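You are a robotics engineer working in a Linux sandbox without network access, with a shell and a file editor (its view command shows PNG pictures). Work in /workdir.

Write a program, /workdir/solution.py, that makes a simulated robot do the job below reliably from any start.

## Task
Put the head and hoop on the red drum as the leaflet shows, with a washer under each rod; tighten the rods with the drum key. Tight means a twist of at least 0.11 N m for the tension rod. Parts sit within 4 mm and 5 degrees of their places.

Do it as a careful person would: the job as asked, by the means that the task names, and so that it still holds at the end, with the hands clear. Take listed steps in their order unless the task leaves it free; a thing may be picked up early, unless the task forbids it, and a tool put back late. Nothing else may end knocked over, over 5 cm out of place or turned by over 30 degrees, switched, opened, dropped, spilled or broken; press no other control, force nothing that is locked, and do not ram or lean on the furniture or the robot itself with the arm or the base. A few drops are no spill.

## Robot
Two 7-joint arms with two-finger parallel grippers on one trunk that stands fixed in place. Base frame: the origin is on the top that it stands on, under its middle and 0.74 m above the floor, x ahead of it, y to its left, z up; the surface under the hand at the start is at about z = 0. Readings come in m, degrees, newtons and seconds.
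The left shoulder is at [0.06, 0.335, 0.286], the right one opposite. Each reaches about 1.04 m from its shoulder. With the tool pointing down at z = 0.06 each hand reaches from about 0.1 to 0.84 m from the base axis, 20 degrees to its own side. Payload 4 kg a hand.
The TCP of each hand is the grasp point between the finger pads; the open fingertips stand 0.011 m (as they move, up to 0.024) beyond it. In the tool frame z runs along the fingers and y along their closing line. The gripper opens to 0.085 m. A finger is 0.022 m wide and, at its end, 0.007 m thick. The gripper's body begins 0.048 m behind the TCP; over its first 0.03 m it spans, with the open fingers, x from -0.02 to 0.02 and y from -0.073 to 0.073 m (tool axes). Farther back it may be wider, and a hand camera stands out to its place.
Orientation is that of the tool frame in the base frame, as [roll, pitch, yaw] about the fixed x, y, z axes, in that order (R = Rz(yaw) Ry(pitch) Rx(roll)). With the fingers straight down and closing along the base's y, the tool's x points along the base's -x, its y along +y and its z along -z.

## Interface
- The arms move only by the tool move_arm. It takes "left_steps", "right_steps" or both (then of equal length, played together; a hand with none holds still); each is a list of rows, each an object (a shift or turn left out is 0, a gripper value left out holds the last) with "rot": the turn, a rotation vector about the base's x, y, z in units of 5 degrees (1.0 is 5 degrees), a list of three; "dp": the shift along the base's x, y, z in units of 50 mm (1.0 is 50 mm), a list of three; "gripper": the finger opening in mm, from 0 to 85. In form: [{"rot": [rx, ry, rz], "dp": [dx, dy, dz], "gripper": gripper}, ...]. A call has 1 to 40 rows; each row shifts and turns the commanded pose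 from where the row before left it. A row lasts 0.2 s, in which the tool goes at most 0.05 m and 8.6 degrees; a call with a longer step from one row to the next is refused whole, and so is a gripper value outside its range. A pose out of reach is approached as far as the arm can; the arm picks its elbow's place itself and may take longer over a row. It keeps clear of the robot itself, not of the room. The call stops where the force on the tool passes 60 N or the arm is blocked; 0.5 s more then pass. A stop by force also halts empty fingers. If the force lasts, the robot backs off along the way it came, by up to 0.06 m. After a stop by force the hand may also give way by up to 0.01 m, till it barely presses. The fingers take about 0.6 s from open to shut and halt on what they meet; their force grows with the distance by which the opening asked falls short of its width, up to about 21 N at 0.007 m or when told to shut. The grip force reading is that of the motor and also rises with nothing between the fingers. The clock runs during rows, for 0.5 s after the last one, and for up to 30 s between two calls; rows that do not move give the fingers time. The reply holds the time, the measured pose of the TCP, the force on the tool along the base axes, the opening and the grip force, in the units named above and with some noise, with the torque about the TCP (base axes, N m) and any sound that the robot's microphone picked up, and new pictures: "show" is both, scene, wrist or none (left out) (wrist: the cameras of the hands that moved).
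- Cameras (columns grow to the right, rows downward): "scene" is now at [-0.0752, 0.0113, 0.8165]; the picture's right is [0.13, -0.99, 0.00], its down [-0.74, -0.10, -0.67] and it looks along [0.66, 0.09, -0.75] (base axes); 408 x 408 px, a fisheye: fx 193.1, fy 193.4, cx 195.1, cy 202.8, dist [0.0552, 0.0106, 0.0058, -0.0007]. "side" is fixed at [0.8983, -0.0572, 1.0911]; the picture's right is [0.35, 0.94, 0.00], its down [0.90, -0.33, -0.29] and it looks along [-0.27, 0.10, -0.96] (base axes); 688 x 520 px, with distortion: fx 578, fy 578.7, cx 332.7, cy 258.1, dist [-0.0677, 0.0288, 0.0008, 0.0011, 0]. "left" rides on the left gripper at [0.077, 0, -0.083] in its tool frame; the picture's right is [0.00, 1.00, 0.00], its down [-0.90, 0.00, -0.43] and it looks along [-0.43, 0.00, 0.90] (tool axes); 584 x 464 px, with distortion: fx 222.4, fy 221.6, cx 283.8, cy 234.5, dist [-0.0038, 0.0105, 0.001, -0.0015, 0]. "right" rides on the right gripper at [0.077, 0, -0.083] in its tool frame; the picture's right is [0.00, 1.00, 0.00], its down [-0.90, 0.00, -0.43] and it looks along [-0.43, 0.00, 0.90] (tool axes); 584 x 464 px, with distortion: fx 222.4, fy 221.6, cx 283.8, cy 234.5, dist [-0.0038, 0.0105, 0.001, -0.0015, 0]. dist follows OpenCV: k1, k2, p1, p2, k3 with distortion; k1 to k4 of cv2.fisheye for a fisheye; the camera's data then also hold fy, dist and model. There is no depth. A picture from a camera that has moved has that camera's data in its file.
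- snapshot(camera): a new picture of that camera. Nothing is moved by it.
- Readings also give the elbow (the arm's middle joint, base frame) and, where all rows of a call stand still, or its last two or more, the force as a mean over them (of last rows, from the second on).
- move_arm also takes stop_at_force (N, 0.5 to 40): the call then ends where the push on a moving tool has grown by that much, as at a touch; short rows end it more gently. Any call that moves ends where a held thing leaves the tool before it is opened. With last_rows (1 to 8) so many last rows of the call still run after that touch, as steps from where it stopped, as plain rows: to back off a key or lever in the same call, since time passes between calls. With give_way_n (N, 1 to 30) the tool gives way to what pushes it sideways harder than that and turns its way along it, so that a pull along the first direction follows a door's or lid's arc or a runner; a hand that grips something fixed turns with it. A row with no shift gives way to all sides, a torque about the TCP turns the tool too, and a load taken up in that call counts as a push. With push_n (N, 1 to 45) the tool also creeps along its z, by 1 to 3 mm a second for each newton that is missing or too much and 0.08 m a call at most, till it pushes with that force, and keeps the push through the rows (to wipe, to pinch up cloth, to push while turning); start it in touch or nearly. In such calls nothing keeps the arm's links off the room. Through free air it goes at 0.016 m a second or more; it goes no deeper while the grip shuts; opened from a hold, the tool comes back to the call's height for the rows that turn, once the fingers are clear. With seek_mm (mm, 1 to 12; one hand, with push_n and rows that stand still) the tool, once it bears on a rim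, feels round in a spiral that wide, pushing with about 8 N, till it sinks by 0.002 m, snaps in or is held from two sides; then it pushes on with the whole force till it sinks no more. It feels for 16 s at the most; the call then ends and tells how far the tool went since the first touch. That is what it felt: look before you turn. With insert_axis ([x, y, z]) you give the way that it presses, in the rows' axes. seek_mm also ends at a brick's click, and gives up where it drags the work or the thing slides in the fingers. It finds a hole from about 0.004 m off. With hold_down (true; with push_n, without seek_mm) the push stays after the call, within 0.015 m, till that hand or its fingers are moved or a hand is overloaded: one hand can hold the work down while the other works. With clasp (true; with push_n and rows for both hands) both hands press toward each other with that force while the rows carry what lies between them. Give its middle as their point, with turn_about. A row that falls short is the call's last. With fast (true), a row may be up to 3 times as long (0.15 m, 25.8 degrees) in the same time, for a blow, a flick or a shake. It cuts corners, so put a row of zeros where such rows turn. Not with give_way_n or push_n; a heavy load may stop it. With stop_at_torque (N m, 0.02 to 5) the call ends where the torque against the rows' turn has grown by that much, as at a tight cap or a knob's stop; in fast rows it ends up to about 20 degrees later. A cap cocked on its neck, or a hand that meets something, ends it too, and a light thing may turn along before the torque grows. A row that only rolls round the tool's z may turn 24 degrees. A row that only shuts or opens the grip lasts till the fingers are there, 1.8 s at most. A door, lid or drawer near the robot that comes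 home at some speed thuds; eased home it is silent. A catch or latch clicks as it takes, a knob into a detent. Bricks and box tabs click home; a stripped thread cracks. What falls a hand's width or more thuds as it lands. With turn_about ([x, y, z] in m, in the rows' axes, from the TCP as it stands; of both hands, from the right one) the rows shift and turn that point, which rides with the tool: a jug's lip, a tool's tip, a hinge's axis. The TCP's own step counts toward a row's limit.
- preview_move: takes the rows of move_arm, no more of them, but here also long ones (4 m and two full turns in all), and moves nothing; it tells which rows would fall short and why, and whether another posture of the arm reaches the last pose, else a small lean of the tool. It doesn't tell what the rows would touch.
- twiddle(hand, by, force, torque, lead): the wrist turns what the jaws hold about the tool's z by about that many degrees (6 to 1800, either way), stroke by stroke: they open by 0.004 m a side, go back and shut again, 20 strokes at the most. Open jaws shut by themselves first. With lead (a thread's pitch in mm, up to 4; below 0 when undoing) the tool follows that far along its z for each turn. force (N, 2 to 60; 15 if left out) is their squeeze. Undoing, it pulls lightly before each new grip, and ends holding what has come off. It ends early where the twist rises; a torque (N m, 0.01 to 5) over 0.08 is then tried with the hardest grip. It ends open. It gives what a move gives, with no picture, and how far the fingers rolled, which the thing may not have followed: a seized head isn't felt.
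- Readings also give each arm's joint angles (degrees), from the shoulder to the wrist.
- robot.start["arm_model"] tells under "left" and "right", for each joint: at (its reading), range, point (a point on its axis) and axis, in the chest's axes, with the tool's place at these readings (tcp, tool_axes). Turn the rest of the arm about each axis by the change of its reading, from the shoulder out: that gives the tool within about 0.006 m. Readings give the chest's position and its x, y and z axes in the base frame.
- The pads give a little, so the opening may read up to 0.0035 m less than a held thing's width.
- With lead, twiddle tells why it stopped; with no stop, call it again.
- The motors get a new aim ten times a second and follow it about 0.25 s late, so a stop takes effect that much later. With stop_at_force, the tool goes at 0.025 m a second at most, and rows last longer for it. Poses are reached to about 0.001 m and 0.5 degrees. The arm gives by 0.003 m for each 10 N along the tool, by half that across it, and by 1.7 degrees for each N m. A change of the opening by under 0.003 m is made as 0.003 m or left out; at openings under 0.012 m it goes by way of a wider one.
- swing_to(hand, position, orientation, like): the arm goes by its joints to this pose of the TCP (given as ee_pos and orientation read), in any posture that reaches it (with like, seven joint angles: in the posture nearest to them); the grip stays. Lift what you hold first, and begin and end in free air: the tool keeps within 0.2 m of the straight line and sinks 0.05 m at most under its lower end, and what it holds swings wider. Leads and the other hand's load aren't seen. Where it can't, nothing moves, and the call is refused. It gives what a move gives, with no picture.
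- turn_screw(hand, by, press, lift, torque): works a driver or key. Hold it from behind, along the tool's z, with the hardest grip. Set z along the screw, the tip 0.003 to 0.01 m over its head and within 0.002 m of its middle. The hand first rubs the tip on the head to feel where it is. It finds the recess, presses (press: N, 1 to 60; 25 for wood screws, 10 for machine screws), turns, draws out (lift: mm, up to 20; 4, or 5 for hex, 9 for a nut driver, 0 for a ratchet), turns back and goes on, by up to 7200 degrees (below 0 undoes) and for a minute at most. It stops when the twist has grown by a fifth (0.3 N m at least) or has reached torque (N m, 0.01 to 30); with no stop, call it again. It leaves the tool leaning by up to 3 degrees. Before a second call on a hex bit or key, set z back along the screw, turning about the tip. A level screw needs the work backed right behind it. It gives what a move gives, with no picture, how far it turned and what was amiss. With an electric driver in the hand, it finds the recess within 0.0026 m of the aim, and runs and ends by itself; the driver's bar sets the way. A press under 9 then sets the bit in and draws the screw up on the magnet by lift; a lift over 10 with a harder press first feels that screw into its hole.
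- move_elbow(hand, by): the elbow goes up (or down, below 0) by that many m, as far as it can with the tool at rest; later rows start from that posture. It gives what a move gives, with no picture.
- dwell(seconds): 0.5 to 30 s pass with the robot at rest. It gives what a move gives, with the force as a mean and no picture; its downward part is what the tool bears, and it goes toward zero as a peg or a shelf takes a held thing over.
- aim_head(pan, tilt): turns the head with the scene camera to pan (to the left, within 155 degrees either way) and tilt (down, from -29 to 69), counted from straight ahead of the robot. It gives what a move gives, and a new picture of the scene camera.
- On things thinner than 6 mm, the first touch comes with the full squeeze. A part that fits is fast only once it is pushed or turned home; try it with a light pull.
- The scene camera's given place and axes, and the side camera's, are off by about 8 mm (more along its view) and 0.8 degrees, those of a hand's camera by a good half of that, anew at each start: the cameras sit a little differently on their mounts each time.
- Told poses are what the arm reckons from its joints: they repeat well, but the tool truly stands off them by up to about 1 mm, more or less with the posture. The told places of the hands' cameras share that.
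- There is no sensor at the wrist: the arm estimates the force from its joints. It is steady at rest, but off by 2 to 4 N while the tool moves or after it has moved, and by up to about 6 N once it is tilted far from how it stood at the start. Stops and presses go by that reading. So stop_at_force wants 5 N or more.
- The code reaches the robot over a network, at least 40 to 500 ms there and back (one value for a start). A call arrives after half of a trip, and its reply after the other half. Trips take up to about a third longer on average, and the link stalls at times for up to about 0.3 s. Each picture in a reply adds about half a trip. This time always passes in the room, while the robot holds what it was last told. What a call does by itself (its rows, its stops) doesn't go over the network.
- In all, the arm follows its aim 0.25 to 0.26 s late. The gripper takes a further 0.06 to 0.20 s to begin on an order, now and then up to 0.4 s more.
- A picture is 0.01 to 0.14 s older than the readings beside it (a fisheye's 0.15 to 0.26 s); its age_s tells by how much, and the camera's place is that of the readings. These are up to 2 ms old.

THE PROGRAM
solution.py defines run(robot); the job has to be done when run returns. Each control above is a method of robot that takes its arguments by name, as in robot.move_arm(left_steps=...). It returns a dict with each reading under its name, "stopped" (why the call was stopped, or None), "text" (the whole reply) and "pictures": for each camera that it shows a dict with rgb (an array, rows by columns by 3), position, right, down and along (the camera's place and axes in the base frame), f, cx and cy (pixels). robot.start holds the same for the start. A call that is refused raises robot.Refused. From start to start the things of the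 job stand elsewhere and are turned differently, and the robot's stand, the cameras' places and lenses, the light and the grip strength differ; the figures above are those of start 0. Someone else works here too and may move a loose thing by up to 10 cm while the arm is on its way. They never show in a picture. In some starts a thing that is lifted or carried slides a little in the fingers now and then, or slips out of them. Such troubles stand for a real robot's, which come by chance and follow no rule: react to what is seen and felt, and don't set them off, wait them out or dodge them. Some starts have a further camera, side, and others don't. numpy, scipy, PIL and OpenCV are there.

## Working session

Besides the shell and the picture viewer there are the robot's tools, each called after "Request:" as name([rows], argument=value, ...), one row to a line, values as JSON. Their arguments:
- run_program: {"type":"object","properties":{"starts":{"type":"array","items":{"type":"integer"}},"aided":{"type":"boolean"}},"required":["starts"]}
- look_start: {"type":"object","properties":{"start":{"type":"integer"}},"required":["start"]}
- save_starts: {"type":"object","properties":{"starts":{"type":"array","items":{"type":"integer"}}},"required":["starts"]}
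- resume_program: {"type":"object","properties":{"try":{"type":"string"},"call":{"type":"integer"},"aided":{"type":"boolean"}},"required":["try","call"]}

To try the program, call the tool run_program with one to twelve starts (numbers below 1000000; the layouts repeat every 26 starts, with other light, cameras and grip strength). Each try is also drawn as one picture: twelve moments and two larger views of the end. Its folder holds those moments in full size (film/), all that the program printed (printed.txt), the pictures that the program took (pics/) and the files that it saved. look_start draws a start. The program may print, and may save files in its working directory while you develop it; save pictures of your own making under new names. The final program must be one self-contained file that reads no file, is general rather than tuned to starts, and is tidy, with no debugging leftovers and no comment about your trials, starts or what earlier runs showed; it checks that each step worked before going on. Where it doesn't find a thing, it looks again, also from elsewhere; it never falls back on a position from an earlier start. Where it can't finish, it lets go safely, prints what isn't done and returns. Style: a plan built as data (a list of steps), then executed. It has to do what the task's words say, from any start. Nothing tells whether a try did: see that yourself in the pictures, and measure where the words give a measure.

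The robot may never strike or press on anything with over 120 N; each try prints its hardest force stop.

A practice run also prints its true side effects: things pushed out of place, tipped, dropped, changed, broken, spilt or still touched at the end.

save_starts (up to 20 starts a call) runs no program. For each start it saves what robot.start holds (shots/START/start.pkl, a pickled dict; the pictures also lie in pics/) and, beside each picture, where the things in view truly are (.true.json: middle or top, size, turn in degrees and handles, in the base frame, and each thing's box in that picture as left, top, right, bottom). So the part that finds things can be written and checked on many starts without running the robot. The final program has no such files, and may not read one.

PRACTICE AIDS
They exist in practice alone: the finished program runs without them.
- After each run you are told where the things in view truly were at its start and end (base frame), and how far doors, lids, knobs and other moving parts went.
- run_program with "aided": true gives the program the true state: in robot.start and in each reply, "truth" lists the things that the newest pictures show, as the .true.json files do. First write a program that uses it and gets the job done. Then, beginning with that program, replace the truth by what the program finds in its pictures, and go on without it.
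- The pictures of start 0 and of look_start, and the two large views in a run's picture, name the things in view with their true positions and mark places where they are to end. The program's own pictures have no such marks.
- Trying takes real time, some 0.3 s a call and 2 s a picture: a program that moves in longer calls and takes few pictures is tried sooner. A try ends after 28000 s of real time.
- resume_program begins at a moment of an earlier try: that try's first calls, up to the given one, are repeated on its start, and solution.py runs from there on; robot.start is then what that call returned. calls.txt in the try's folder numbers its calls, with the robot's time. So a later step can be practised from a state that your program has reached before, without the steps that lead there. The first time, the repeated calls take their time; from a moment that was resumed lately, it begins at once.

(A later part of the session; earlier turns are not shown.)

```bash
cd /workdir && cat src/f_clasp.py
```

```text
# ---------------------------------------------------------------- head and hoop, carried between both hands

CLASP_OPENING, CLASP_LEAN, CLASP_FORCE = 0.040, 15.0, 12.0
CLASP_TOUCH = np.array([FINGER_HALF, 0.0, fingertip(CLASP_OPENING) - 0.0105])


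@dataclass
class Rim:
    """The edge by which a round part is clasped, and the height at which the part is carried."""
    radius: float
    z: float
    tall: float
    carried: float


HEAD_RIM, HOOP_RIM = Rim(HEAD_RADIUS, 0.0, 0.018, SHELL_TOP + 0.028), Rim(*HOOP_LIP, 0.030, HEAD_SEAT + HEAD_TALL + 0.018)


def clasp_poses(job, rim, part, azimuth, gap=0.0):
    """Each hand with the edges of its two fingers against the rim, the left one at this heading."""
    out, tilt = np.sqrt(rim.radius ** 2 - (CLASP_OPENING / 2) ** 2) + gap, turn([*part.tilt, 0.0])
    return {hand: pose_with(CLASP_TOUCH, part.at + tilt @ (rim.z * UP + out * heading(a)), tilt @ tool_axes(a + 180, CLASP_LEAN, a))
            for hand, a in ((job.left, azimuth), (job.right, azimuth + 180))}


def choose_clasp(job, rim, part, spins):
    """The heading to take a part by and the turn to give it, for the most room and reach."""
    hull, seat = gripper_points(CLASP_OPENING), Spot(level(job.drum.at, HEAD_SEAT))

    def room(spot, azimuth):
        poses = clasp_poses(job, rim, spot, azimuth, 0.008)
        gaps = [job.clearance(pose.point(hull), drum=norm(level(spot.at - seat.at)) > 0.03) for pose in poses.values()]
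        reach = [hand.spare_reach(pose.shifted((rim.carried - spot.at[2]) * UP)) + 0.02 for hand, pose in poses.items()]
        return min(*gaps, *reach, 0.03)

    def awkward(azimuth, spin):
        over_ear = rim is HOOP_RIM and 4 < abs(wrap(azimuth - part.yaw, 90)) < 22
        return 0.00004 * abs(azimuth - bearing(part.at) - 90) + 0.00002 * abs(spin) + 0.008 * over_ear
    options = [(min(room(part, a), room(seat, a + spin)), a, spin) for a in range(20, 165, 5) for spin in spins if 40 <= a + spin <= 150]
    margin, azimuth, spin = max(options, key=lambda option: option[0] - awkward(*option[1:]))
    if margin < 0.002:
        raise Trouble("there is no room for the hands")
    return azimuth, spin


class Clasp:
    """A round part squeezed between the two hands."""

    def __init__(self, job, rim, part, spins):
        self.job, self.rig, self.rim, self.part = job, job.rig, rim, part
        self.azimuth, self.spin = choose_clasp(job, rim, part, spins)
        self.spun = 0.0

    def poses(self, gap):
        return clasp_poses(self.job, self.rim, self.part, self.azimuth, gap)

    def hover(self):
        poses = self.poses(0.007)
        for hand in sorted(poses, key=lambda hand: -hand.outward * self.part.at[1]):
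            hand.travel(poses[hand].shifted((self.rim.tall - self.rim.z + 0.03) * UP), CRUISE, CLASP_OPENING)

    def close(self):
        if self.rig.move(self.poses(0.007), 0.005, stop_at_force=8):
            raise Trouble("a hand met something beside the part")
        gap = -0.004
        self.job.left.braced = self.job.right.braced = True
        while True:
            self.rig.move(self.poses(gap), 0.003)
            lack = CLASP_FORCE - self.squeeze()
            if lack < 1.5:
                self.job.clasp = self
                return
            gap -= min(lack / 2500, 0.002)
            if gap < -0.013:
                raise Trouble("the hands found nothing between them")

    def squeeze(self):
        self.rig.call("dwell", seconds=0.5)
        push = self.job.left.read("contact_force") - self.job.right.read("contact_force")
        return float(push @ heading(self.azimuth + self.spun)) / 2

    def where(self):
        """The middle of the part's foot: the four fingers centre the part between them."""
        return np.mean([hand.pose.point(CLASP_TOUCH) for hand in self.rig.hands], 0) - self.rim.z * UP

    def carry(self, shift, spin=0.0, tilt=(0.0, 0.0), step=0.012, **options):
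        """Shift the part, and turn it about the middle of its foot."""
        pivot, swing = self.where(), np.array([tilt[0], tilt[1], spin])
        count = int(np.ceil(max(norm(shift) / step, norm(swing) / 2.5, 2)))
        shares = np.r_[0.3, np.ones(count - 1), 0.3].cumsum() / (count - 0.4)
        paths = {hand: [Pose(pivot + u * shift + turn(u * swing) @ (hand.aim.at - pivot), turn(u * swing) @ hand.aim.axes)
                        for u in [*shares, 1.0, 1.0]] for hand in self.rig.hands}
        self.spun += spin
        return self.rig.play(paths, **options)

    def carry_over(self, place, spin):
        """Up to the carrying height, and across to a place."""
        for goal, angle, step in ((self.where(), 0.0, 0.008), (place, spin, 0.012)):
            stopped = self.carry(level(goal, self.rim.carried) - self.where(), angle, step=step)
            if stopped:
                raise Trouble(f"the hands were stopped while carrying ({stopped})")
            if self.squeeze() < 0.4 * CLASP_FORCE:
                self.job.clasp = None
                raise Trouble("the part slipped from the hands")

    def lower(self, by, force):
        return self.carry(-by * UP, step=0.003, stop_at_force=force)

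    def open(self):
        self.rig.move({hand: hand.aim.shifted(0.015 * heading(self.azimuth + self.spun + 90 - 90 * hand.outward))
                       for hand in self.rig.hands}, 0.003)
        self.job.left.braced = self.job.right.braced = False
        self.job.clasp = None
        self.rig.move({hand: hand.aim.shifted(0.05 * UP) for hand in self.rig.hands}, 0.015)
        self.rig.call("dwell", seconds=0.5)

    def put_back(self):
        self.carry_over(self.part.at, -self.spun)
        self.lower(self.where()[2] - self.part.at[2], 10)
        self.open()


def on_drum(job, part):
    return norm(level(part.at - job.drum.at)) < 0.03


def relocate_head(job):
    """The head, on its stand or wherever else it has come to lie."""
    def anywhere(views):
        return next((ring for z in (HEAD_ON_STAND, SHELL_TOP - 0.01, 0.0) if (ring := find_head(views[-1], z)) is not None), None)
    hand = job.alone(job.right)
    ring = seek(hand, overviews(hand, -0.22), anywhere, "the head")
    return Spot(seek(hand, above(ring, hand, ring[2] + 0.17), lambda views: find_ring(views[-1], ring, 0.02), "the head's ring")
                - HEAD_TALL * UP)


def press_head(job, side):
    """Ease a head that has caught on the shell's edge home with the open fingers."""
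    hand = job.alone(job.right)
    touch = pose_with(fingertip(WIDE_OPEN) * UP, job.ring, tool_axes(side))
    hand.travel(touch.shifted(0.02 * UP), CRUISE, WIDE_OPEN)
    hand.feel(touch.shifted(-0.003 * UP), 12, 0.004)
    hand.travel(touch.shifted(0.04 * UP))


def fit_head(job):
    head, job.head = job.head or relocate_head(job), None
    if not on_drum(job, head):
        locate_shell(job)
    clasp = Clasp(job, HEAD_RIM, head, (0, -15, -30, -45, 15, 30))
    clasp.hover()
    ring = find_ring(job.right.look(), head.at + HEAD_TALL * UP)
    if ring is None:
        raise Trouble("the head is no longer where it was")
    head.at = level(ring, head.at[2])
    clasp.close()
    clasp.carry_over(job.drum.at, clasp.spin)
    for attempt in range(4):
        ring = find_ring(job.right.look(), clasp.where() + HEAD_TALL * UP)
        if ring is None:
            raise Trouble("the head is not seen between the hands")
        if norm(level(job.ring - ring)) < 0.0008 or attempt == 3:
            break
        clasp.carry(level(job.ring - ring), step=0.005)
    if clasp.lower(ring[2] - job.ring[2] - 0.001, 10) and clasp.where()[2] > HEAD_SEAT + 0.008:
        raise Trouble("the head does not go over the shell")
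    clasp.open()
    for attempt in range(3):
        ring = find_ring(job.right.look(), job.ring)
        if ring is None or norm(level(ring - job.ring)) > 0.006 or attempt == 2 and ring[2] > job.ring[2] + 0.0013:
            raise Trouble("the head does not sit on the shell")
        if ring[2] <= job.ring[2] + 0.0013:
            break
        press_head(job, clasp.azimuth + clasp.spun + 90 * attempt)
    job.drum.at = level(ring)
    job.drum_shape.append((HEAD_RADIUS, HEAD_SEAT + 0.008))


def measure_left_camera(job):
    calibrate(job.alone(job.left), job.ring)


def locate_hoop(job):
    """The hoop with its ears, on the table or loosely on the drum."""
    hand = job.alone(job.left)
    centre = seek(hand, overviews(hand, 0.22), lambda views: find_hoop(views[-1:], job.drum.at), "the hoop")
    views = [hand.look_from(pose, CRUISE) for pose in above(centre, hand, centre[2] + 0.27, 2)]
    centre = find_flat_hoop(views, grid(centre, 0.012, 0.003, centre[2]))
    yaw = None if centre is None else find_ears(views, Spot(centre), least=0.15)
    if yaw is None:
        raise Trouble("the hoop's ears were not found")
    return Spot(centre, yaw)


def hoop_over_ring(job, guess):
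    """The hoop as both cameras see it, each of them measuring against the head's ring."""
    views = [hand.look() for hand in job.rig.hands]
    rings = [find_ring(view, job.ring) for view in views]
    if all(ring is None for ring in rings):
        raise Trouble("the drum is no longer where it was")
    for view, ring in zip(views, rings):
        view.eye = view.eye if ring is None else view.eye + job.ring - ring
    hoop = refit_hoop(views, Spot(guess), 0.006, 8.0)
    if hoop is None:
        raise Trouble("the hoop is not seen over the drum")
    yaw = find_ears(views, hoop, job.drum.yaw + np.arange(-8, 8.1, 0.5))
    return Spot(hoop.at, job.drum.yaw if yaw is None else yaw, hoop.tilt)


def fit_hoop_on(job):
    hoop = locate_hoop(job)
    clasp = Clasp(job, HOOP_RIM, hoop, wrap(job.drum.yaw - hoop.yaw, 90) + np.array([-90, 0, 90]))
    clasp.hover()
    views = [hand.look() for hand in job.rig.hands]
    if on_drum(job, hoop):
        seen = refit_hoop(views, hoop, 0.009, 4.0)
    else:
        centre = find_flat_hoop(views, grid(hoop.at, 0.004, 0.002))
        seen = None if centre is None else Spot(centre)
    if seen is None or norm(level(seen.at - hoop.at)) > 0.008:
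        raise Trouble("the hoop is no longer where it was")
    hoop.at, hoop.tilt = seen.at, seen.tilt
    clasp.close()
    clasp.carry_over(job.drum.at, clasp.spin)
    for attempt in range(5):
        hoop = hoop_over_ring(job, clasp.where())
        shift, spin = job.ring + 0.007 * UP - hoop.at, job.drum.yaw - hoop.yaw
        if norm(shift[:2]) < 0.001 and abs(shift[2]) < 0.003 and norm(hoop.tilt) < 1.0 and abs(spin) < 1.0 or attempt == 4:
            break
        clasp.carry(shift, 0.8 * spin, -0.7 * np.array(hoop.tilt), 0.005)
    clasp.lower(hoop.at[2] - HOOP_SEAT - 0.0015, 14)
    clasp.open()
    hoop = hoop_over_ring(job, level(job.drum.at, HOOP_SEAT))
    if (norm(level(hoop.at - job.drum.at)) > 0.003 or hoop.at[2] > HOOP_SEAT + 0.0035 or norm(hoop.tilt) > 1.8
            or abs(hoop.yaw - job.drum.yaw) > 2.2):
        raise Trouble("the hoop does not sit on the head")
    job.drum_shape += [(0.112, EAR_SEAT), (HOOP_LIP[0], HOOP_SEAT + HOOP_RIM.tall)]
    job.lug_top = EAR_SEAT
```

```bash
cd /workdir && cat src/g_small.py
```

```text
# ---------------------------------------------------------------- washers and rods

EAR_EDGE = np.vstack([arc(0.0107, -0.003, 20, -58, 58),
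                      *(segment((0.006, 0.0089 * s, -0.003), (-0.007, 0.0184 * s, -0.003), 10) for s in (1, -1))])


def washer_shape(eye):
    return np.vstack([post(eye, WASHER_RADIUS, 0.0, WASHER_TALL), arc(WASHER_BORE, WASHER_TALL - 0.001, 14)])


def rod_shape(eye):
    corners = ROD_SQUARE / np.sqrt(2) * heading(np.arange(45, 406, 90)) + ROD_LONG * UP
    return np.vstack([arc(*ROD_COLLAR, 28), *(segment(a, b, 4) for a, b in zip(corners, corners[1:]))])


def key_shape(eye):
    return block(eye, KEY_WING, KEY_TALL, 0.003)


def ear_shape(eye):
    """An ear from outside, about the middle of its hole's top."""
    return np.vstack([EAR_EDGE, arc(0.0040, -0.0015, 20)])


def racked_rod(eye):
    edges = [segment((x, -0.025, RACK_TOP), (x, 0.025, RACK_TOP), 14) for x in (-RACK_HALF, RACK_HALF)]
    holes = [arc(0.0033, RACK_TOP, 12, centre=(0.0, y)) for y in (-RACK_PITCH, 0.0, RACK_PITCH)]
    return np.vstack([rod_shape(eye), *edges, *holes])


def standing_rod(rod, station):
    """The shape of a rod in its lug, with the washer and the ear below its head."""
    ear = (EAR_SEAT - rod.at[2]) * UP
    outline = np.vstack([placed(rod_shape(None), np.zeros(3), rod.yaw - station), arc(WASHER_RADIUS, ear[2] + WASHER_TALL, 28),
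                         placed(EAR_EDGE, ear)])
    return lambda eye: outline


def locate(view, shape, guess, reach=0.005, least=0.25):
    """A small thing near a guess and at its height; None if it is not there."""
    outline = guess.put(shape(turn(-guess.yaw * UP) @ (view.eye - guess.at)))
    shift, = search([view], outline, grid((0.0, 0.0), reach, 0.0005), 1.0)
    shift, match = fit([view], lambda values, view: placed(outline, level(values)), shift[:2], (0.0005, 0.0005), (0.7,))
    return Spot(guess.at + level(shift), guess.yaw) if match > least else None


@dataclass
class Part:
    """A kind of small part, and how the fingers take it."""
    name: str
    shape: object
    slots: tuple  # its places along the rack
    foot: float  # the height of its foot there
    grip: float  # the height of the fingertips over its foot
    inset: float  # how far from the middle of the pads it is held
    lean: float
    opening: float
    width: float

    def pose(self, foot, side):
        tip = np.array([-self.inset, 0.0, fingertip(self.width)])
        return pose_with(tip, foot + self.grip * UP, tool_axes(side, self.lean, side + 180))


WASHER = Part("washer", washer_shape, tuple(RACK_PITCH * np.arange(4)), RACK_TOP, 0.0025, 0.0045, 10.0, 0.026, 0.0142)
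ROD = Part("rod", racked_rod, tuple(RACK_PITCH * np.arange(4, 8)), 0.0, 0.0533, 0.003, 10.0, 0.020, 0.0053)
KEY = Part("key", key_shape, (KEY_SLOT,), RACK_TOP, 0.027, 0.0, 0.0, 0.024, 0.007)


class Grasp:
    """A small part between the fingers of a hand."""

    def __init__(self, hand, part, foot):
        self.hand, self.part = hand, part
        self.tip = (foot - hand.pose.at) @ hand.pose.axes * (1, 0, 1)

    def pose(self, foot, side):
        return pose_with(self.tip, foot, self.part.pose(foot, side).axes)

    @property
    def foot(self):
        return self.hand.pose.point(self.tip)

    def holds(self):
        return abs(self.hand.opening - self.part.width) < 0.002

    def check(self):
        if not self.holds():
            raise Trouble(f"the {self.part.name} is no longer in the fingers")

    def aim_at(self, foot, side):
        self.hand.settle(self.pose(foot, side), self.tip)

    def lower(self, z, force=6.0, step=0.002):
        """Straight down until the part's foot is at this height or touches; give its height."""
        self.hand.feel(self.hand.aim.shifted((z - self.foot[2]) * UP), force, step)
        return self.foot[2]

    def seek(self):
        """Press lightly and feel round for a hole; give the height that the part's foot ends at."""
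        hand = self.hand
        hand.rig.play({hand: [hand.aim] * 3}, push_n=8, seek_mm=2, insert_axis=[0, 0, -1])
        hand.aim = hand.pose
        return self.foot[2]

    def regrip(self, foot=None):
        """Open on the standing part, and shut again with the tool's axis over its foot."""
        hand, foot = self.hand, self.foot if foot is None else foot
        hand.grip(self.part.opening)
        hand.rise(0.003)
        pose = self.part.pose(foot, hand.pose.side)
        hand.aim = hand.pose
        hand.move(pose)
        hand.grip(0.0)
        self.tip = (foot - hand.pose.at) @ hand.pose.axes * (1, 0, 1)
        self.check()


def room(job, hand, part, foot, side, drum=True, rack=True):
    """How much clearance and reach a hand has to spare when it holds a part at a place."""
    pose = part.pose(foot, side)
    body = gripper_points(part.opening)
    gap = job.clearance(pose.point(body[body[:, 2] < -0.01]), drum, rack)
    return min(gap, hand.spare_reach(pose.shifted(0.03 * UP)))


def take(job, hand, part, guess, side):
    """Pick a standing part up."""
    hover = part.pose(guess.at + 0.022 * UP, side)
    found = locate(hand.look_from(hover, CRUISE, part.opening), part.shape, guess, 0.004, 0.2)
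    if found is None:
        found = locate(hand.look_from(hover.shifted(0.015 * UP - 0.05 * heading(side)), 0.0), part.shape, guess, 0.008, 0.2)
    if found is None:
        raise Trouble(f"the {part.name} was not found")
    pose = part.pose(found.at, side)
    if norm(level(pose.at - hand.aim.at)) > 0.01:
        hand.travel(pose.shifted(0.008 * UP), CRUISE)
    hand.settle(pose.shifted(0.008 * UP), (found.at - pose.at) @ pose.axes)
    hand.feel(hand.aim.shifted((pose.at[2] - hand.pose.at[2]) * UP))
    hand.grip(0.0)
    job.held = Grasp(hand, part, found.at)
    job.held.check()
    return job.held


def fetch(job, part, index):
    """A part from the rack, in the hand that has the most room there and at the lug it is for."""
    foot = level(job.slot(part.slots[index]), part.foot)
    place = job.lug(index, EAR_SEAT if part is WASHER else EAR_SEAT + WASHER_TALL)

    def ease(hand, side):
        return (min(room(job, hand, part, foot, side), room(job, hand, part, place, job.station(index), drum=False), 0.025)
                - 0.00002 * abs(side) + 0.01 * hand.spare_reach(part.pose(foot, side)))
    hand, side = max(product(job.rig.hands, job.rack.yaw + np.array([0, 90, -90])), key=lambda pair: ease(*pair))
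    take(job, job.alone(hand), part, Spot(foot, job.rack.yaw), side)
    job.taken.add((part.name, index))
    hand.rise(RACK_TOP + 0.012 - part.foot, 0.006)


def let_go(job, rise=0.03):
    hand = job.held.hand
    hand.grip(job.held.part.width + 0.011)
    job.held = None
    hand.rise(rise)
    return hand


def survey(job, hand, index, shape, guess):
    """Look for a part at an ear from outside, and if need be from above as well."""
    side = job.station(index)
    for out, up in ((0.02, 0.052), (-0.04, 0.06)):
        pose = Pose(job.lug(index, EAR_SEAT + up) + out * heading(side), tool_axes(side, 10.0, side + 180))
        found = locate(hand.look_from(pose, CRUISE, 0.04), shape, Spot(guess, side), 0.004)
        if found is not None:
            return found
    return None


def put_washer(job, index):
    side, seat = job.station(index), job.lug(index, EAR_SEAT)
    if (WASHER.name, index) not in job.taken:
        fetch(job, WASHER, index)
    if job.held is None:
        hand = job.alone(job.nearest(WASHER.pose(seat, side)))
    else:
        grasp = job.held
        view = grasp.hand.look_from(grasp.pose(seat + 0.035 * UP, side))
        grasp.check()
        ear = locate(view, ear_shape, Spot(seat, side), 0.008)
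        if ear is None:
            raise Trouble("an ear of the hoop was not found")
        grasp.aim_at(ear.at + 0.008 * UP, side)
        grasp.lower(EAR_SEAT + 0.0005)
        hand, seat = let_go(job), ear.at
    washer = survey(job, hand, index, washer_shape, seat)
    if washer is None:
        raise Trouble("a washer does not sit on its ear")
    job.washers[index] = washer


def put_rod(job, index):
    side, washer = job.station(index), job.washers[index]
    if (ROD.name, index) not in job.taken:
        fetch(job, ROD, index)
    if job.held is None:
        hand = job.alone(job.nearest(ROD.pose(washer.at, side)))
    else:
        grasp = job.held
        view = grasp.hand.look_from(grasp.pose(washer.at + (WASHER_TALL + 0.025) * UP, side))
        grasp.check()
        washer = locate(view, washer_shape, washer, 0.005)
        if washer is None:
            raise Trouble("a washer was not found on its ear")
        grasp.aim_at(washer.at + (WASHER_TALL + 0.005) * UP, side)
        if grasp.lower(ROD_SEAT - 0.001) > ROD_SEAT + 0.003:
            raise Trouble("a rod did not go into its lug")
        hand = let_go(job)
    rod = Rod(level(washer.at, ROD_SEAT), side)
    found = survey(job, hand, index, standing_rod(rod, side), rod.at)
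    if found is None:
        raise Trouble("a rod does not stand in its lug")
    job.rods[index] = Rod(found.at, side)
```

```bash
cd /workdir && cat src/h_key.py src/y_plan.py src/z_run.py dev/harness.py dev/s10.py
```

```text
# ---------------------------------------------------------------- the key

KEY_CLEAR, KEY_SLACK = 0.056, 4.0
SNUG, NEARLY_TIGHT, TIGHT_STEP = 1800.0, 2100.0, 7.0
TWIST = 0.25  # N m: well over the 0.11 asked for, since one reading strays by about 0.08


@dataclass
class Rod:
    """A rod in its lug: its foot, the heading of its head's flats, and how far it has been turned in."""
    at: np.ndarray
    yaw: float
    turned: float = 0.0

    @property
    def socket(self):
        """Where the key's foot is when it is on this rod."""
        return self.at + (ROD_LONG - KEY_SOCKET) * UP


def rack_end(eye):
    """The top of the rack, about the foot of the key's peg."""
    end = RACK_ENDS[1] - KEY_SLOT
    return np.vstack([*(segment((x, -0.04, 0.0), (x, end, 0.0), 20) for x in (-RACK_HALF, RACK_HALF)),
                      segment((-RACK_HALF, end, 0.0), (RACK_HALF, end, 0.0), 24)])


def stroke(pose, angle, shift=np.zeros(3)):
    """Poses that roll a tool clockwise by an angle, with a shift halfway."""
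    rolls = [pose.turned(-angle * u, pose.at) for u in np.linspace(0, 1, int(np.ceil(abs(angle) / 23)) + 1)]
    half = len(rolls) // 2
    return rolls[1:half + 1] + [roll.shifted(shift) for roll in rolls[half:]]


def best_side(hand, foot, sides):
    """The heading of the key's wing from which the wrist has the most room for a half turn."""
    def strain(side):
        pose = KEY.pose(foot + 0.03 * UP, side)
        way = hand.route(pose, CRUISE, stroke(pose, 180))
        return max(abs(hand.wrist_angles(way + stroke(pose, 180))).max(), 150) + 0.2 * len(way)
    return min(sides, key=strain)


def key_reach(job, hand, index):
    return hand.spare_reach(KEY.pose(job.rods[index].socket + 0.012 * UP, 0.0))


def lift_key(job):
    """Draw the key off its rod; it comes freely only once the twist is taken off it."""
    if job.key_on is not None:
        hand = job.held.hand
        hand.rig.play({hand: stroke(hand.aim, -KEY_SLACK)})
        if hand.rise(0.014, 0.004, stop_at_force=9):
            job.held.regrip()
            hand.rise(0.014, 0.004)
        job.key_on = None


def seat_key(grasp, seat, side):
    """Lower the key's socket on a square head until it bears on it."""
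    grasp.aim_at(seat + (KEY_SOCKET + 0.003) * UP, side)
    depth = grasp.lower(seat[2] - 0.005, 10.0)
    if depth > seat[2] + 0.0035:
        depth = grasp.lower(seat[2] - 0.005, 10.0)
    if depth > seat[2] + 0.0035:
        depth = grasp.seek()
    if abs(depth - seat[2]) > 0.0035:
        raise Trouble("the key did not go on")


def key_onto(job, index):
    """Set the held key on a rod."""
    grasp, rod = job.held, job.rods[index]
    hand = grasp.hand
    lift_key(job)
    side = best_side(hand, rod.socket, rod.yaw + 90 * np.arange(4))
    hover = grasp.pose(rod.socket + 0.024 * UP, side)
    hand.travel(hover.shifted(-0.07 * heading(side)), 0.19, then=stroke(hover, 180))
    grasp.check()
    found = locate(hand.look(), standing_rod(rod, job.station(index)), Spot(rod.at, job.station(index)), 0.012, 0.27)
    if found is None:
        raise Trouble("a rod was not found in its lug")
    rod.at = found.at
    hand.move(grasp.pose(rod.socket + 0.02 * UP, side))
    seat_key(grasp, rod.socket, side)
    job.key_on = index
    grasp.regrip(rod.socket)


def leave_key(job, foot):
    """Let the key stand where it is."""
    job.key = Spot(foot, job.held.hand.pose.side + job.key_flip)
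    let_go(job, 0.025)


def take_key(job, hand=None):
    """Take hold of the key where it stands, on its peg or on a rod."""
    key = job.key = job.key or Spot(level(job.slot(KEY_SLOT), KEY.foot), job.rack.yaw)
    hand = job.alone(hand or job.nearest(KEY.pose(key.at, 0.0)))
    side = key.yaw if job.key_on is None else best_side(hand, key.at, (key.yaw, key.yaw + 180))
    take(job, hand, KEY, key, side)
    job.key_flip = key.yaw - side
    if job.key_on is None:
        hand.rise(0.02, 0.005)


def pass_key(job, hand):
    """The other hand takes the key over from a rod that both reach."""
    def both_reach(index):
        return min(*(key_reach(job, hand, index) for hand in job.rig.hands), 0.02) + 0.012 * (index == job.key_on)
    relay = max(job.rods, key=both_reach)
    if relay != job.key_on:
        key_onto(job, relay)
    leave_key(job, job.rods[relay].socket)
    take_key(job, hand)


class Strokes:
    """Turns of the key on a rod, corrected by how the last ones strayed from the rod's axis."""

    def __init__(self, job, index):
        if job.held is None:
            take_key(job)
        best = max(job.rig.hands, key=lambda hand: key_reach(job, hand, index))
        if best is not job.held.hand and key_reach(job, job.held.hand, index) < 0.004:
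            pass_key(job, best)
        if job.key_on != index:
            key_onto(job, index)
        self.job, self.hand, self.rod = job, job.held.hand, job.rods[index]
        self.swept, self.stray, self.shifted = 0.0, np.zeros(3), np.zeros(3)

    def error(self):
        return self.rod.socket - self.job.held.foot

    def strained(self):
        """Whether the wing has begun to force the fingers apart, which takes some 0.4 N m."""
        return self.hand.opening > KEY.width + 0.0008

    def go_back(self):
        """Let the key stand and turn the open hand back by half a turn."""
        hand = self.hand
        hand.rig.play({hand: [hand.aim] + stroke(hand.aim, -180, -self.shifted - ROD_PITCH / 2 * UP)}, KEY_CLEAR)
        self.swept, self.shifted, self.job.key_flip = self.swept - 180, np.zeros(3), self.job.key_flip + 180
        if norm(self.error()) > 0.0013:
            self.stray = self.stray - 0.8 * self.error()
            hand.move(hand.aim.shifted(0.8 * self.error()))

    def turn(self, angle, rest=0, **options):
        """Turn clockwise by an angle, or by what is left of the stroke."""
        hand, rod, anew = self.hand, self.rod, self.swept > 177
        if anew:
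            self.go_back()
        angle, before = min(angle, 180 - self.swept), hand.pose.side
        shift = self.stray * angle / 180
        way = [hand.aim] * anew + stroke(hand.aim, angle, shift)
        hand.rig.play({hand: way + way[-1:] * rest}, 0.0 if anew else None, **options)
        if hand.opening < KEY.width - 0.002:
            raise Trouble("the key is no longer in the fingers")
        done = wrap(before - hand.pose.side - angle / 2) + angle / 2
        rod.turned, rod.yaw = rod.turned + done, hand.pose.side + KEY_SLACK
        rod.at, self.swept, self.shifted = rod.at - ROD_PITCH * done / 360 * UP, self.swept + done, self.shifted + shift
        if done > 170:
            self.stray = self.stray + 0.7 * self.error()

    def run_in(self, goal):
        while self.rod.turned < goal - 10 and not self.strained():
            self.turn(goal - self.rod.turned, stop_at_torque=0.45)


def run_down(job, index):
    """Turn a rod in until its collar is just over the washer."""
    Strokes(job, index).run_in(SNUG)


def tighten(job, index):
    """Turn a rod on in small steps until the twist has risen well over that of the free thread."""
    strokes, twists = Strokes(job, index), []
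    strokes.run_in(NEARLY_TIGHT)
    while not strokes.strained() and (len(twists) < 8 or np.mean(twists[-3:]) - np.median(twists[:-3]) < TWIST):
        if strokes.rod.turned > NEARLY_TIGHT + 720:
            raise Trouble("a rod turns without getting tight")
        strokes.turn(TIGHT_STEP, rest=3)
        twists.append(float(strokes.hand.read("ft_torque")[2]))


def return_key(job):
    """The key back on its peg, the same way round as it stood."""
    seat = level(job.slot(KEY_SLOT), KEY.foot)
    best = job.nearest(KEY.pose(seat, 0.0))
    if job.held is None:
        take_key(job)
    if best is not job.held.hand:
        pass_key(job, best)
    lift_key(job)
    grasp, side = job.held, job.rack.yaw - job.key_flip
    view = best.look_from(grasp.pose(seat + 0.035 * UP, side))
    grasp.check()
    peg = locate(view, rack_end, Spot(seat, job.rack.yaw))
    if peg is None:
        raise Trouble("the key's peg was not found")
    seat_key(grasp, peg.at, side)
    leave_key(job, peg.at)
    if locate(best.look(), key_shape, peg, 0.003) is None:
        raise Trouble("the key does not stand on its peg")


# ---------------------------------------------------------------- the plan

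def unwind_arms(job):
    for hand in job.rig.hands:
        hand.unwind()


def clear_hands(job):
    for hand in job.rig.hands:
        hand.park()


TRIES, CROSSWISE = 4, (0, 2, 1, 3)
PLAN = [
    ("ready the arms", unwind_arms),
    ("find the head", locate_head),
    ("measure the right camera", measure_right_camera),
    ("find the leaflet and the rack", locate_furnishings),
    ("put the head on the shell", fit_head),
    ("measure the left camera", measure_left_camera),
    ("put the hoop on the head", fit_hoop_on),
    *((f"put washer {k + 1} on its ear", put_washer, k) for k in range(4)),
    *((f"put rod {k + 1} into its lug", put_rod, k) for k in range(4)),
    ("take the key", take_key),
    *((f"run rod {k + 1} down", run_down, k) for k in range(4)),
    *((f"tighten rod {k + 1}", tighten, k) for k in CROSSWISE),
    ("put the key back", return_key),
    ("move the hands clear", clear_hands),
]


def recover(job):
    """After trouble: put down what is clasped, lift the hands into free air and see where the drum is."""
    if job.clasp is not None:
        job.clasp.put_back()
    if job.key_on is not None and job.held is not None:
        job.held.hand.rig.play({job.held.hand: stroke(job.held.hand.aim, -KEY_SLACK)})
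        leave_key(job, job.rods[job.key_on].socket)
    if job.held is not None and not job.held.holds():
        job.held = None
    for hand in job.rig.hands:
        hand.braced, hand.aim = False, hand.pose
        if job.held is None or job.held.hand is not hand:
            hand.grip(max(hand.opening, 0.024))
    job.rig.move({hand: hand.within_reach(hand.aim.shifted(max(CRUISE - hand.aim.at[2], 0.0) * UP)) for hand in job.rig.hands}, 0.01)
    unwind_arms(job)
    if len(job.drum_shape) > 1:
        locate_drum(job, job.alone(job.held.hand if job.held else job.right))


def attempt(job, name, action, *arguments):
    """Do one step of the plan, trying again after trouble; tell whether it is done."""
    for retry in range(TRIES):
        try:
            if retry:
                recover(job)
            action(job, *arguments)
            return True
        except Trouble as trouble:
            print(f"{name}: {trouble}")
    return False


def run(robot):
    job = Job(robot)
    for number, step in enumerate(PLAN):
        if not attempt(job, *step):
            print("Not done: " + "; ".join(name for name, *_ in PLAN[number:]))
            return
    print("The drum is assembled.")


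# ================= development harness (never part of the final program)
import pickle as _pk, os as _os, time as _time, traceback as _tb, builtins as _bi
_OUT=open('out.txt','w'); _VIEWS=[]; _TAG=['']; _N=[0]; _W=[110]; _ROBOT=[None]; _TRUTH=[None]
def dbg(*a):
    _OUT.write(' '.join(str(x) for x in a)+'\n'); _OUT.flush()
def print(*a): dbg('PRINT',*a); _bi.print(*a)
mm=lambda x:np.round(np.array(x)*1000,1).tolist()
class _Proxy:
    def __init__(s,r): s._r=r; s.start=r.start; s.Refused=r.Refused
    def __getattr__(s,n):
        f=getattr(s._r,n)
        def g(**k):
            _N[0]+=1
            r=f(**k)
            if r.get('truth') is not None: _TRUTH[0]=r['truth']
            if n!='snapshot':
                hs=[h for h in('left','right') if h+'_steps' in k or k.get('hand')==h or n=='dwell']
                ex=[l for l in r['text'].split('\n') if not l.startswith(('time','left_','right_','chest','head pan','left joints','right joints'))]
                dbg(f"  #{_N[0]} t={r['time']} {n if n!='move_arm' else len(k.get('left_steps') or k.get('right_steps'))}",*[f"{h[0]} {mm(r[h+'_ee_pos'])} {r[h+'_orientation']} F{r[h+'_contact_force']} Tz{r[h+'_ft_torque'][2]} w{r[h+'_grip_width']*1000:.1f} q7={r[h+'_joint angles'][6]}" for h in hs],('>> '+' | '.join(e[:_W[0]] for e in ex)) if ex else '')
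            return r
        return g
_look0=Hand.look
def _look(self):
    v=_look0(self)
    _VIEWS.append(dict(tag=_TAG[0],n=_N[0],cam=self.name,pic=v.picture,at=v.pose.at,axes=v.pose.axes,opening=v.opening,mount=self.mount.copy(),truth=_TRUTH[0]))
    dbg(f'  #{_N[0]} view {len(_VIEWS)-1} {self.name}')
    return v
Hand.look=_look
def _save(): _pk.dump(_VIEWS,open('log.pkl','wb'))
def true(name): return [t for t in (_TRUTH[0] or []) if t['name']==name]
def _tr(names=('drum shell','drum head','drum hoop')):
    T=_ROBOT[0].snapshot(camera='scene').get('truth') or []
    dbg('   TRUE',*[f"{t['name'][5:]} {t['centre']} y{t['yaw']} t{t['tilt']};" for t in T if t['name'] in names])
def _trace(name):
    f=globals()[name]
    def g(*a,**k):
        r=f(*a,**k); dbg('   =',name,_fmt(r)); return r
    globals()[name]=g
def _fmt(r):
    if isinstance(r,Spot): return f'Spot({mm(r.at)},{r.yaw:.2f},{np.round(r.tilt,2).tolist()})'
    if isinstance(r,tuple): return '('+', '.join(_fmt(x) for x in r)+')'
    if isinstance(r,np.ndarray): return str(mm(r))
    if isinstance(r,float): return f'{r:.4g}'
    return str(r)
for _n in ('find_ring','find_shell','find_turn','refit_hoop','find_hoop','find_leaflet','find_rack','solve_mount','choose_clasp','hoop_over_ring'): _trace(_n)
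def _dump(job,index):
    rig=job.rig; robot=rig.robot; rig.robot=None; rd=rig.readings; rig.readings={k:v for k,v in rd.items() if k!='pictures'}
    import copyreg
    try: _pk.dump(_flat(job),open(f'state_{index:02d}_{_N[0]}.pkl','wb'))
    finally: rig.robot=robot; rig.readings=rd
def _flat(o):
    if isinstance(o,Hand): return ('Hand',o.name)
    if isinstance(o,Job): return dict(job={k:_flat(v) for k,v in vars(o).items() if k not in('rig','left','right')},hands={h.name:{k:_flat(v) for k,v in vars(h).items() if k!='rig'} for h in o.rig.hands})
    if hasattr(o,'__dataclass_fields__'): return ('DC',type(o).__name__,{k:_flat(v) for k,v in vars(o).items()})
    if isinstance(o,list): return [_flat(x) for x in o]
    if isinstance(o,dict): return {k:_flat(v) for k,v in o.items()}
    return o
def _unflat(o,job):
    if isinstance(o,tuple) and o and isinstance(o[0],str) and o[0]=='Hand': return getattr(job,o[1])
    if isinstance(o,tuple) and o and isinstance(o[0],str) and o[0]=='DC': return globals()[o[1]](**{k:_unflat(v,job) for k,v in o[2].items()})
    if isinstance(o,list): return [_unflat(x,job) for x in o]
    if isinstance(o,dict): return {k:_unflat(v,job) for k,v in o.items()}
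    return o
def _restore(robot,path):
    import glob as _g
    path=_g.glob(path)[0]; st=_pk.load(open(path,'rb')); _N[0]=int(path[:-4].split('_')[-1])
    s0=_pk.load(open('/workdir/shots/0/start.pkl','rb')); robot.start=dict(robot.start); robot.start.setdefault('arm_model',s0['arm_model'])
    job=Job(robot)
    for k,v in st['job'].items(): setattr(job,k,_unflat(v,job))
    for h in job.rig.hands:
        for k,v in st['hands'][h.name].items(): setattr(h,k,_unflat(v,job))
    return job
_locate0=locate
def locate(view,shape,guess,reach=0.005,least=0.25):
    r=_locate0(view,shape,guess,reach,-9)
    o=r.put(shape(turn(-r.yaw*UP)@(view.eye-r.at))); m=agreement([view],lambda v:o)
    d=r.at-guess.at
    dbg(f'   = {shape.__name__} {mm(r.at)} d(rad,tan)={mm([d@heading(guess.yaw),d@heading(guess.yaw+90)])} match {m:.2f} view {len(_VIEWS)-1}')
    _VIEWS[-1].setdefault('fits',[]).append((shape.__name__,guess.at,guess.yaw,r.at,m))
    return r if m>least else None
def _small():
    T=_ROBOT[0].snapshot(camera='scene').get('truth') or []
    dbg('   TRUE',*[f"{t['name'].split()[-1]} {t['centre']} y{t['yaw']} t{t['tilt']};" for t in T if t['name'].startswith(('drum','sleeved','tension')) and not (abs(t['centre'][0]-.694)<.002 or abs(t['centre'][0]-.644)<.002 and t['centre'][2]<.06)])
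_flat0=_flat; _unflat0=_unflat
def _flat(o):
    if isinstance(o,Grasp): return ('Grasp',o.hand.name,o.part.name,o.tip)
    return _flat0(o)
def _unflat(o,job):
    if isinstance(o,tuple) and o and isinstance(o[0],str) and o[0]=='Grasp':
        h=getattr(job,o[1]); g=Grasp(h,globals()[o[2].upper()],h.pose.at); g.tip=o[3]; return g
    return _unflat0(o,job)
_recover0=recover
def recover(job):
    dbg('RECOVER'); _small(); _recover0(job)
def _wreck(job):
    _TAG[0]='wreck'; _small(); job.clasp=None
    for h in job.rig.hands: h.look()
def _go(job,first=0,skip=()):
    t0=_time.time()
    try:
        for i,(name,f,*a) in enumerate(PLAN):
            if i<first or f in skip: continue
            _TAG[0]=f.__name__; dbg('STEP',i,name,f'real {_time.time()-t0:.0f} robot {job.rig.readings["time"]}')
            if not attempt(job,name,f,*a): dbg('GAVEUP',name); _wreck(job); break
            if f in(fit_hoop_on,clear_hands) or i==14: _small()
            _dump(job,i)
    except Exception:
        dbg('FAIL',_tb.format_exc())
    _save()
def run(robot):
    robot=_ROBOT[0]=_Proxy(robot); _go(Job(robot))
```

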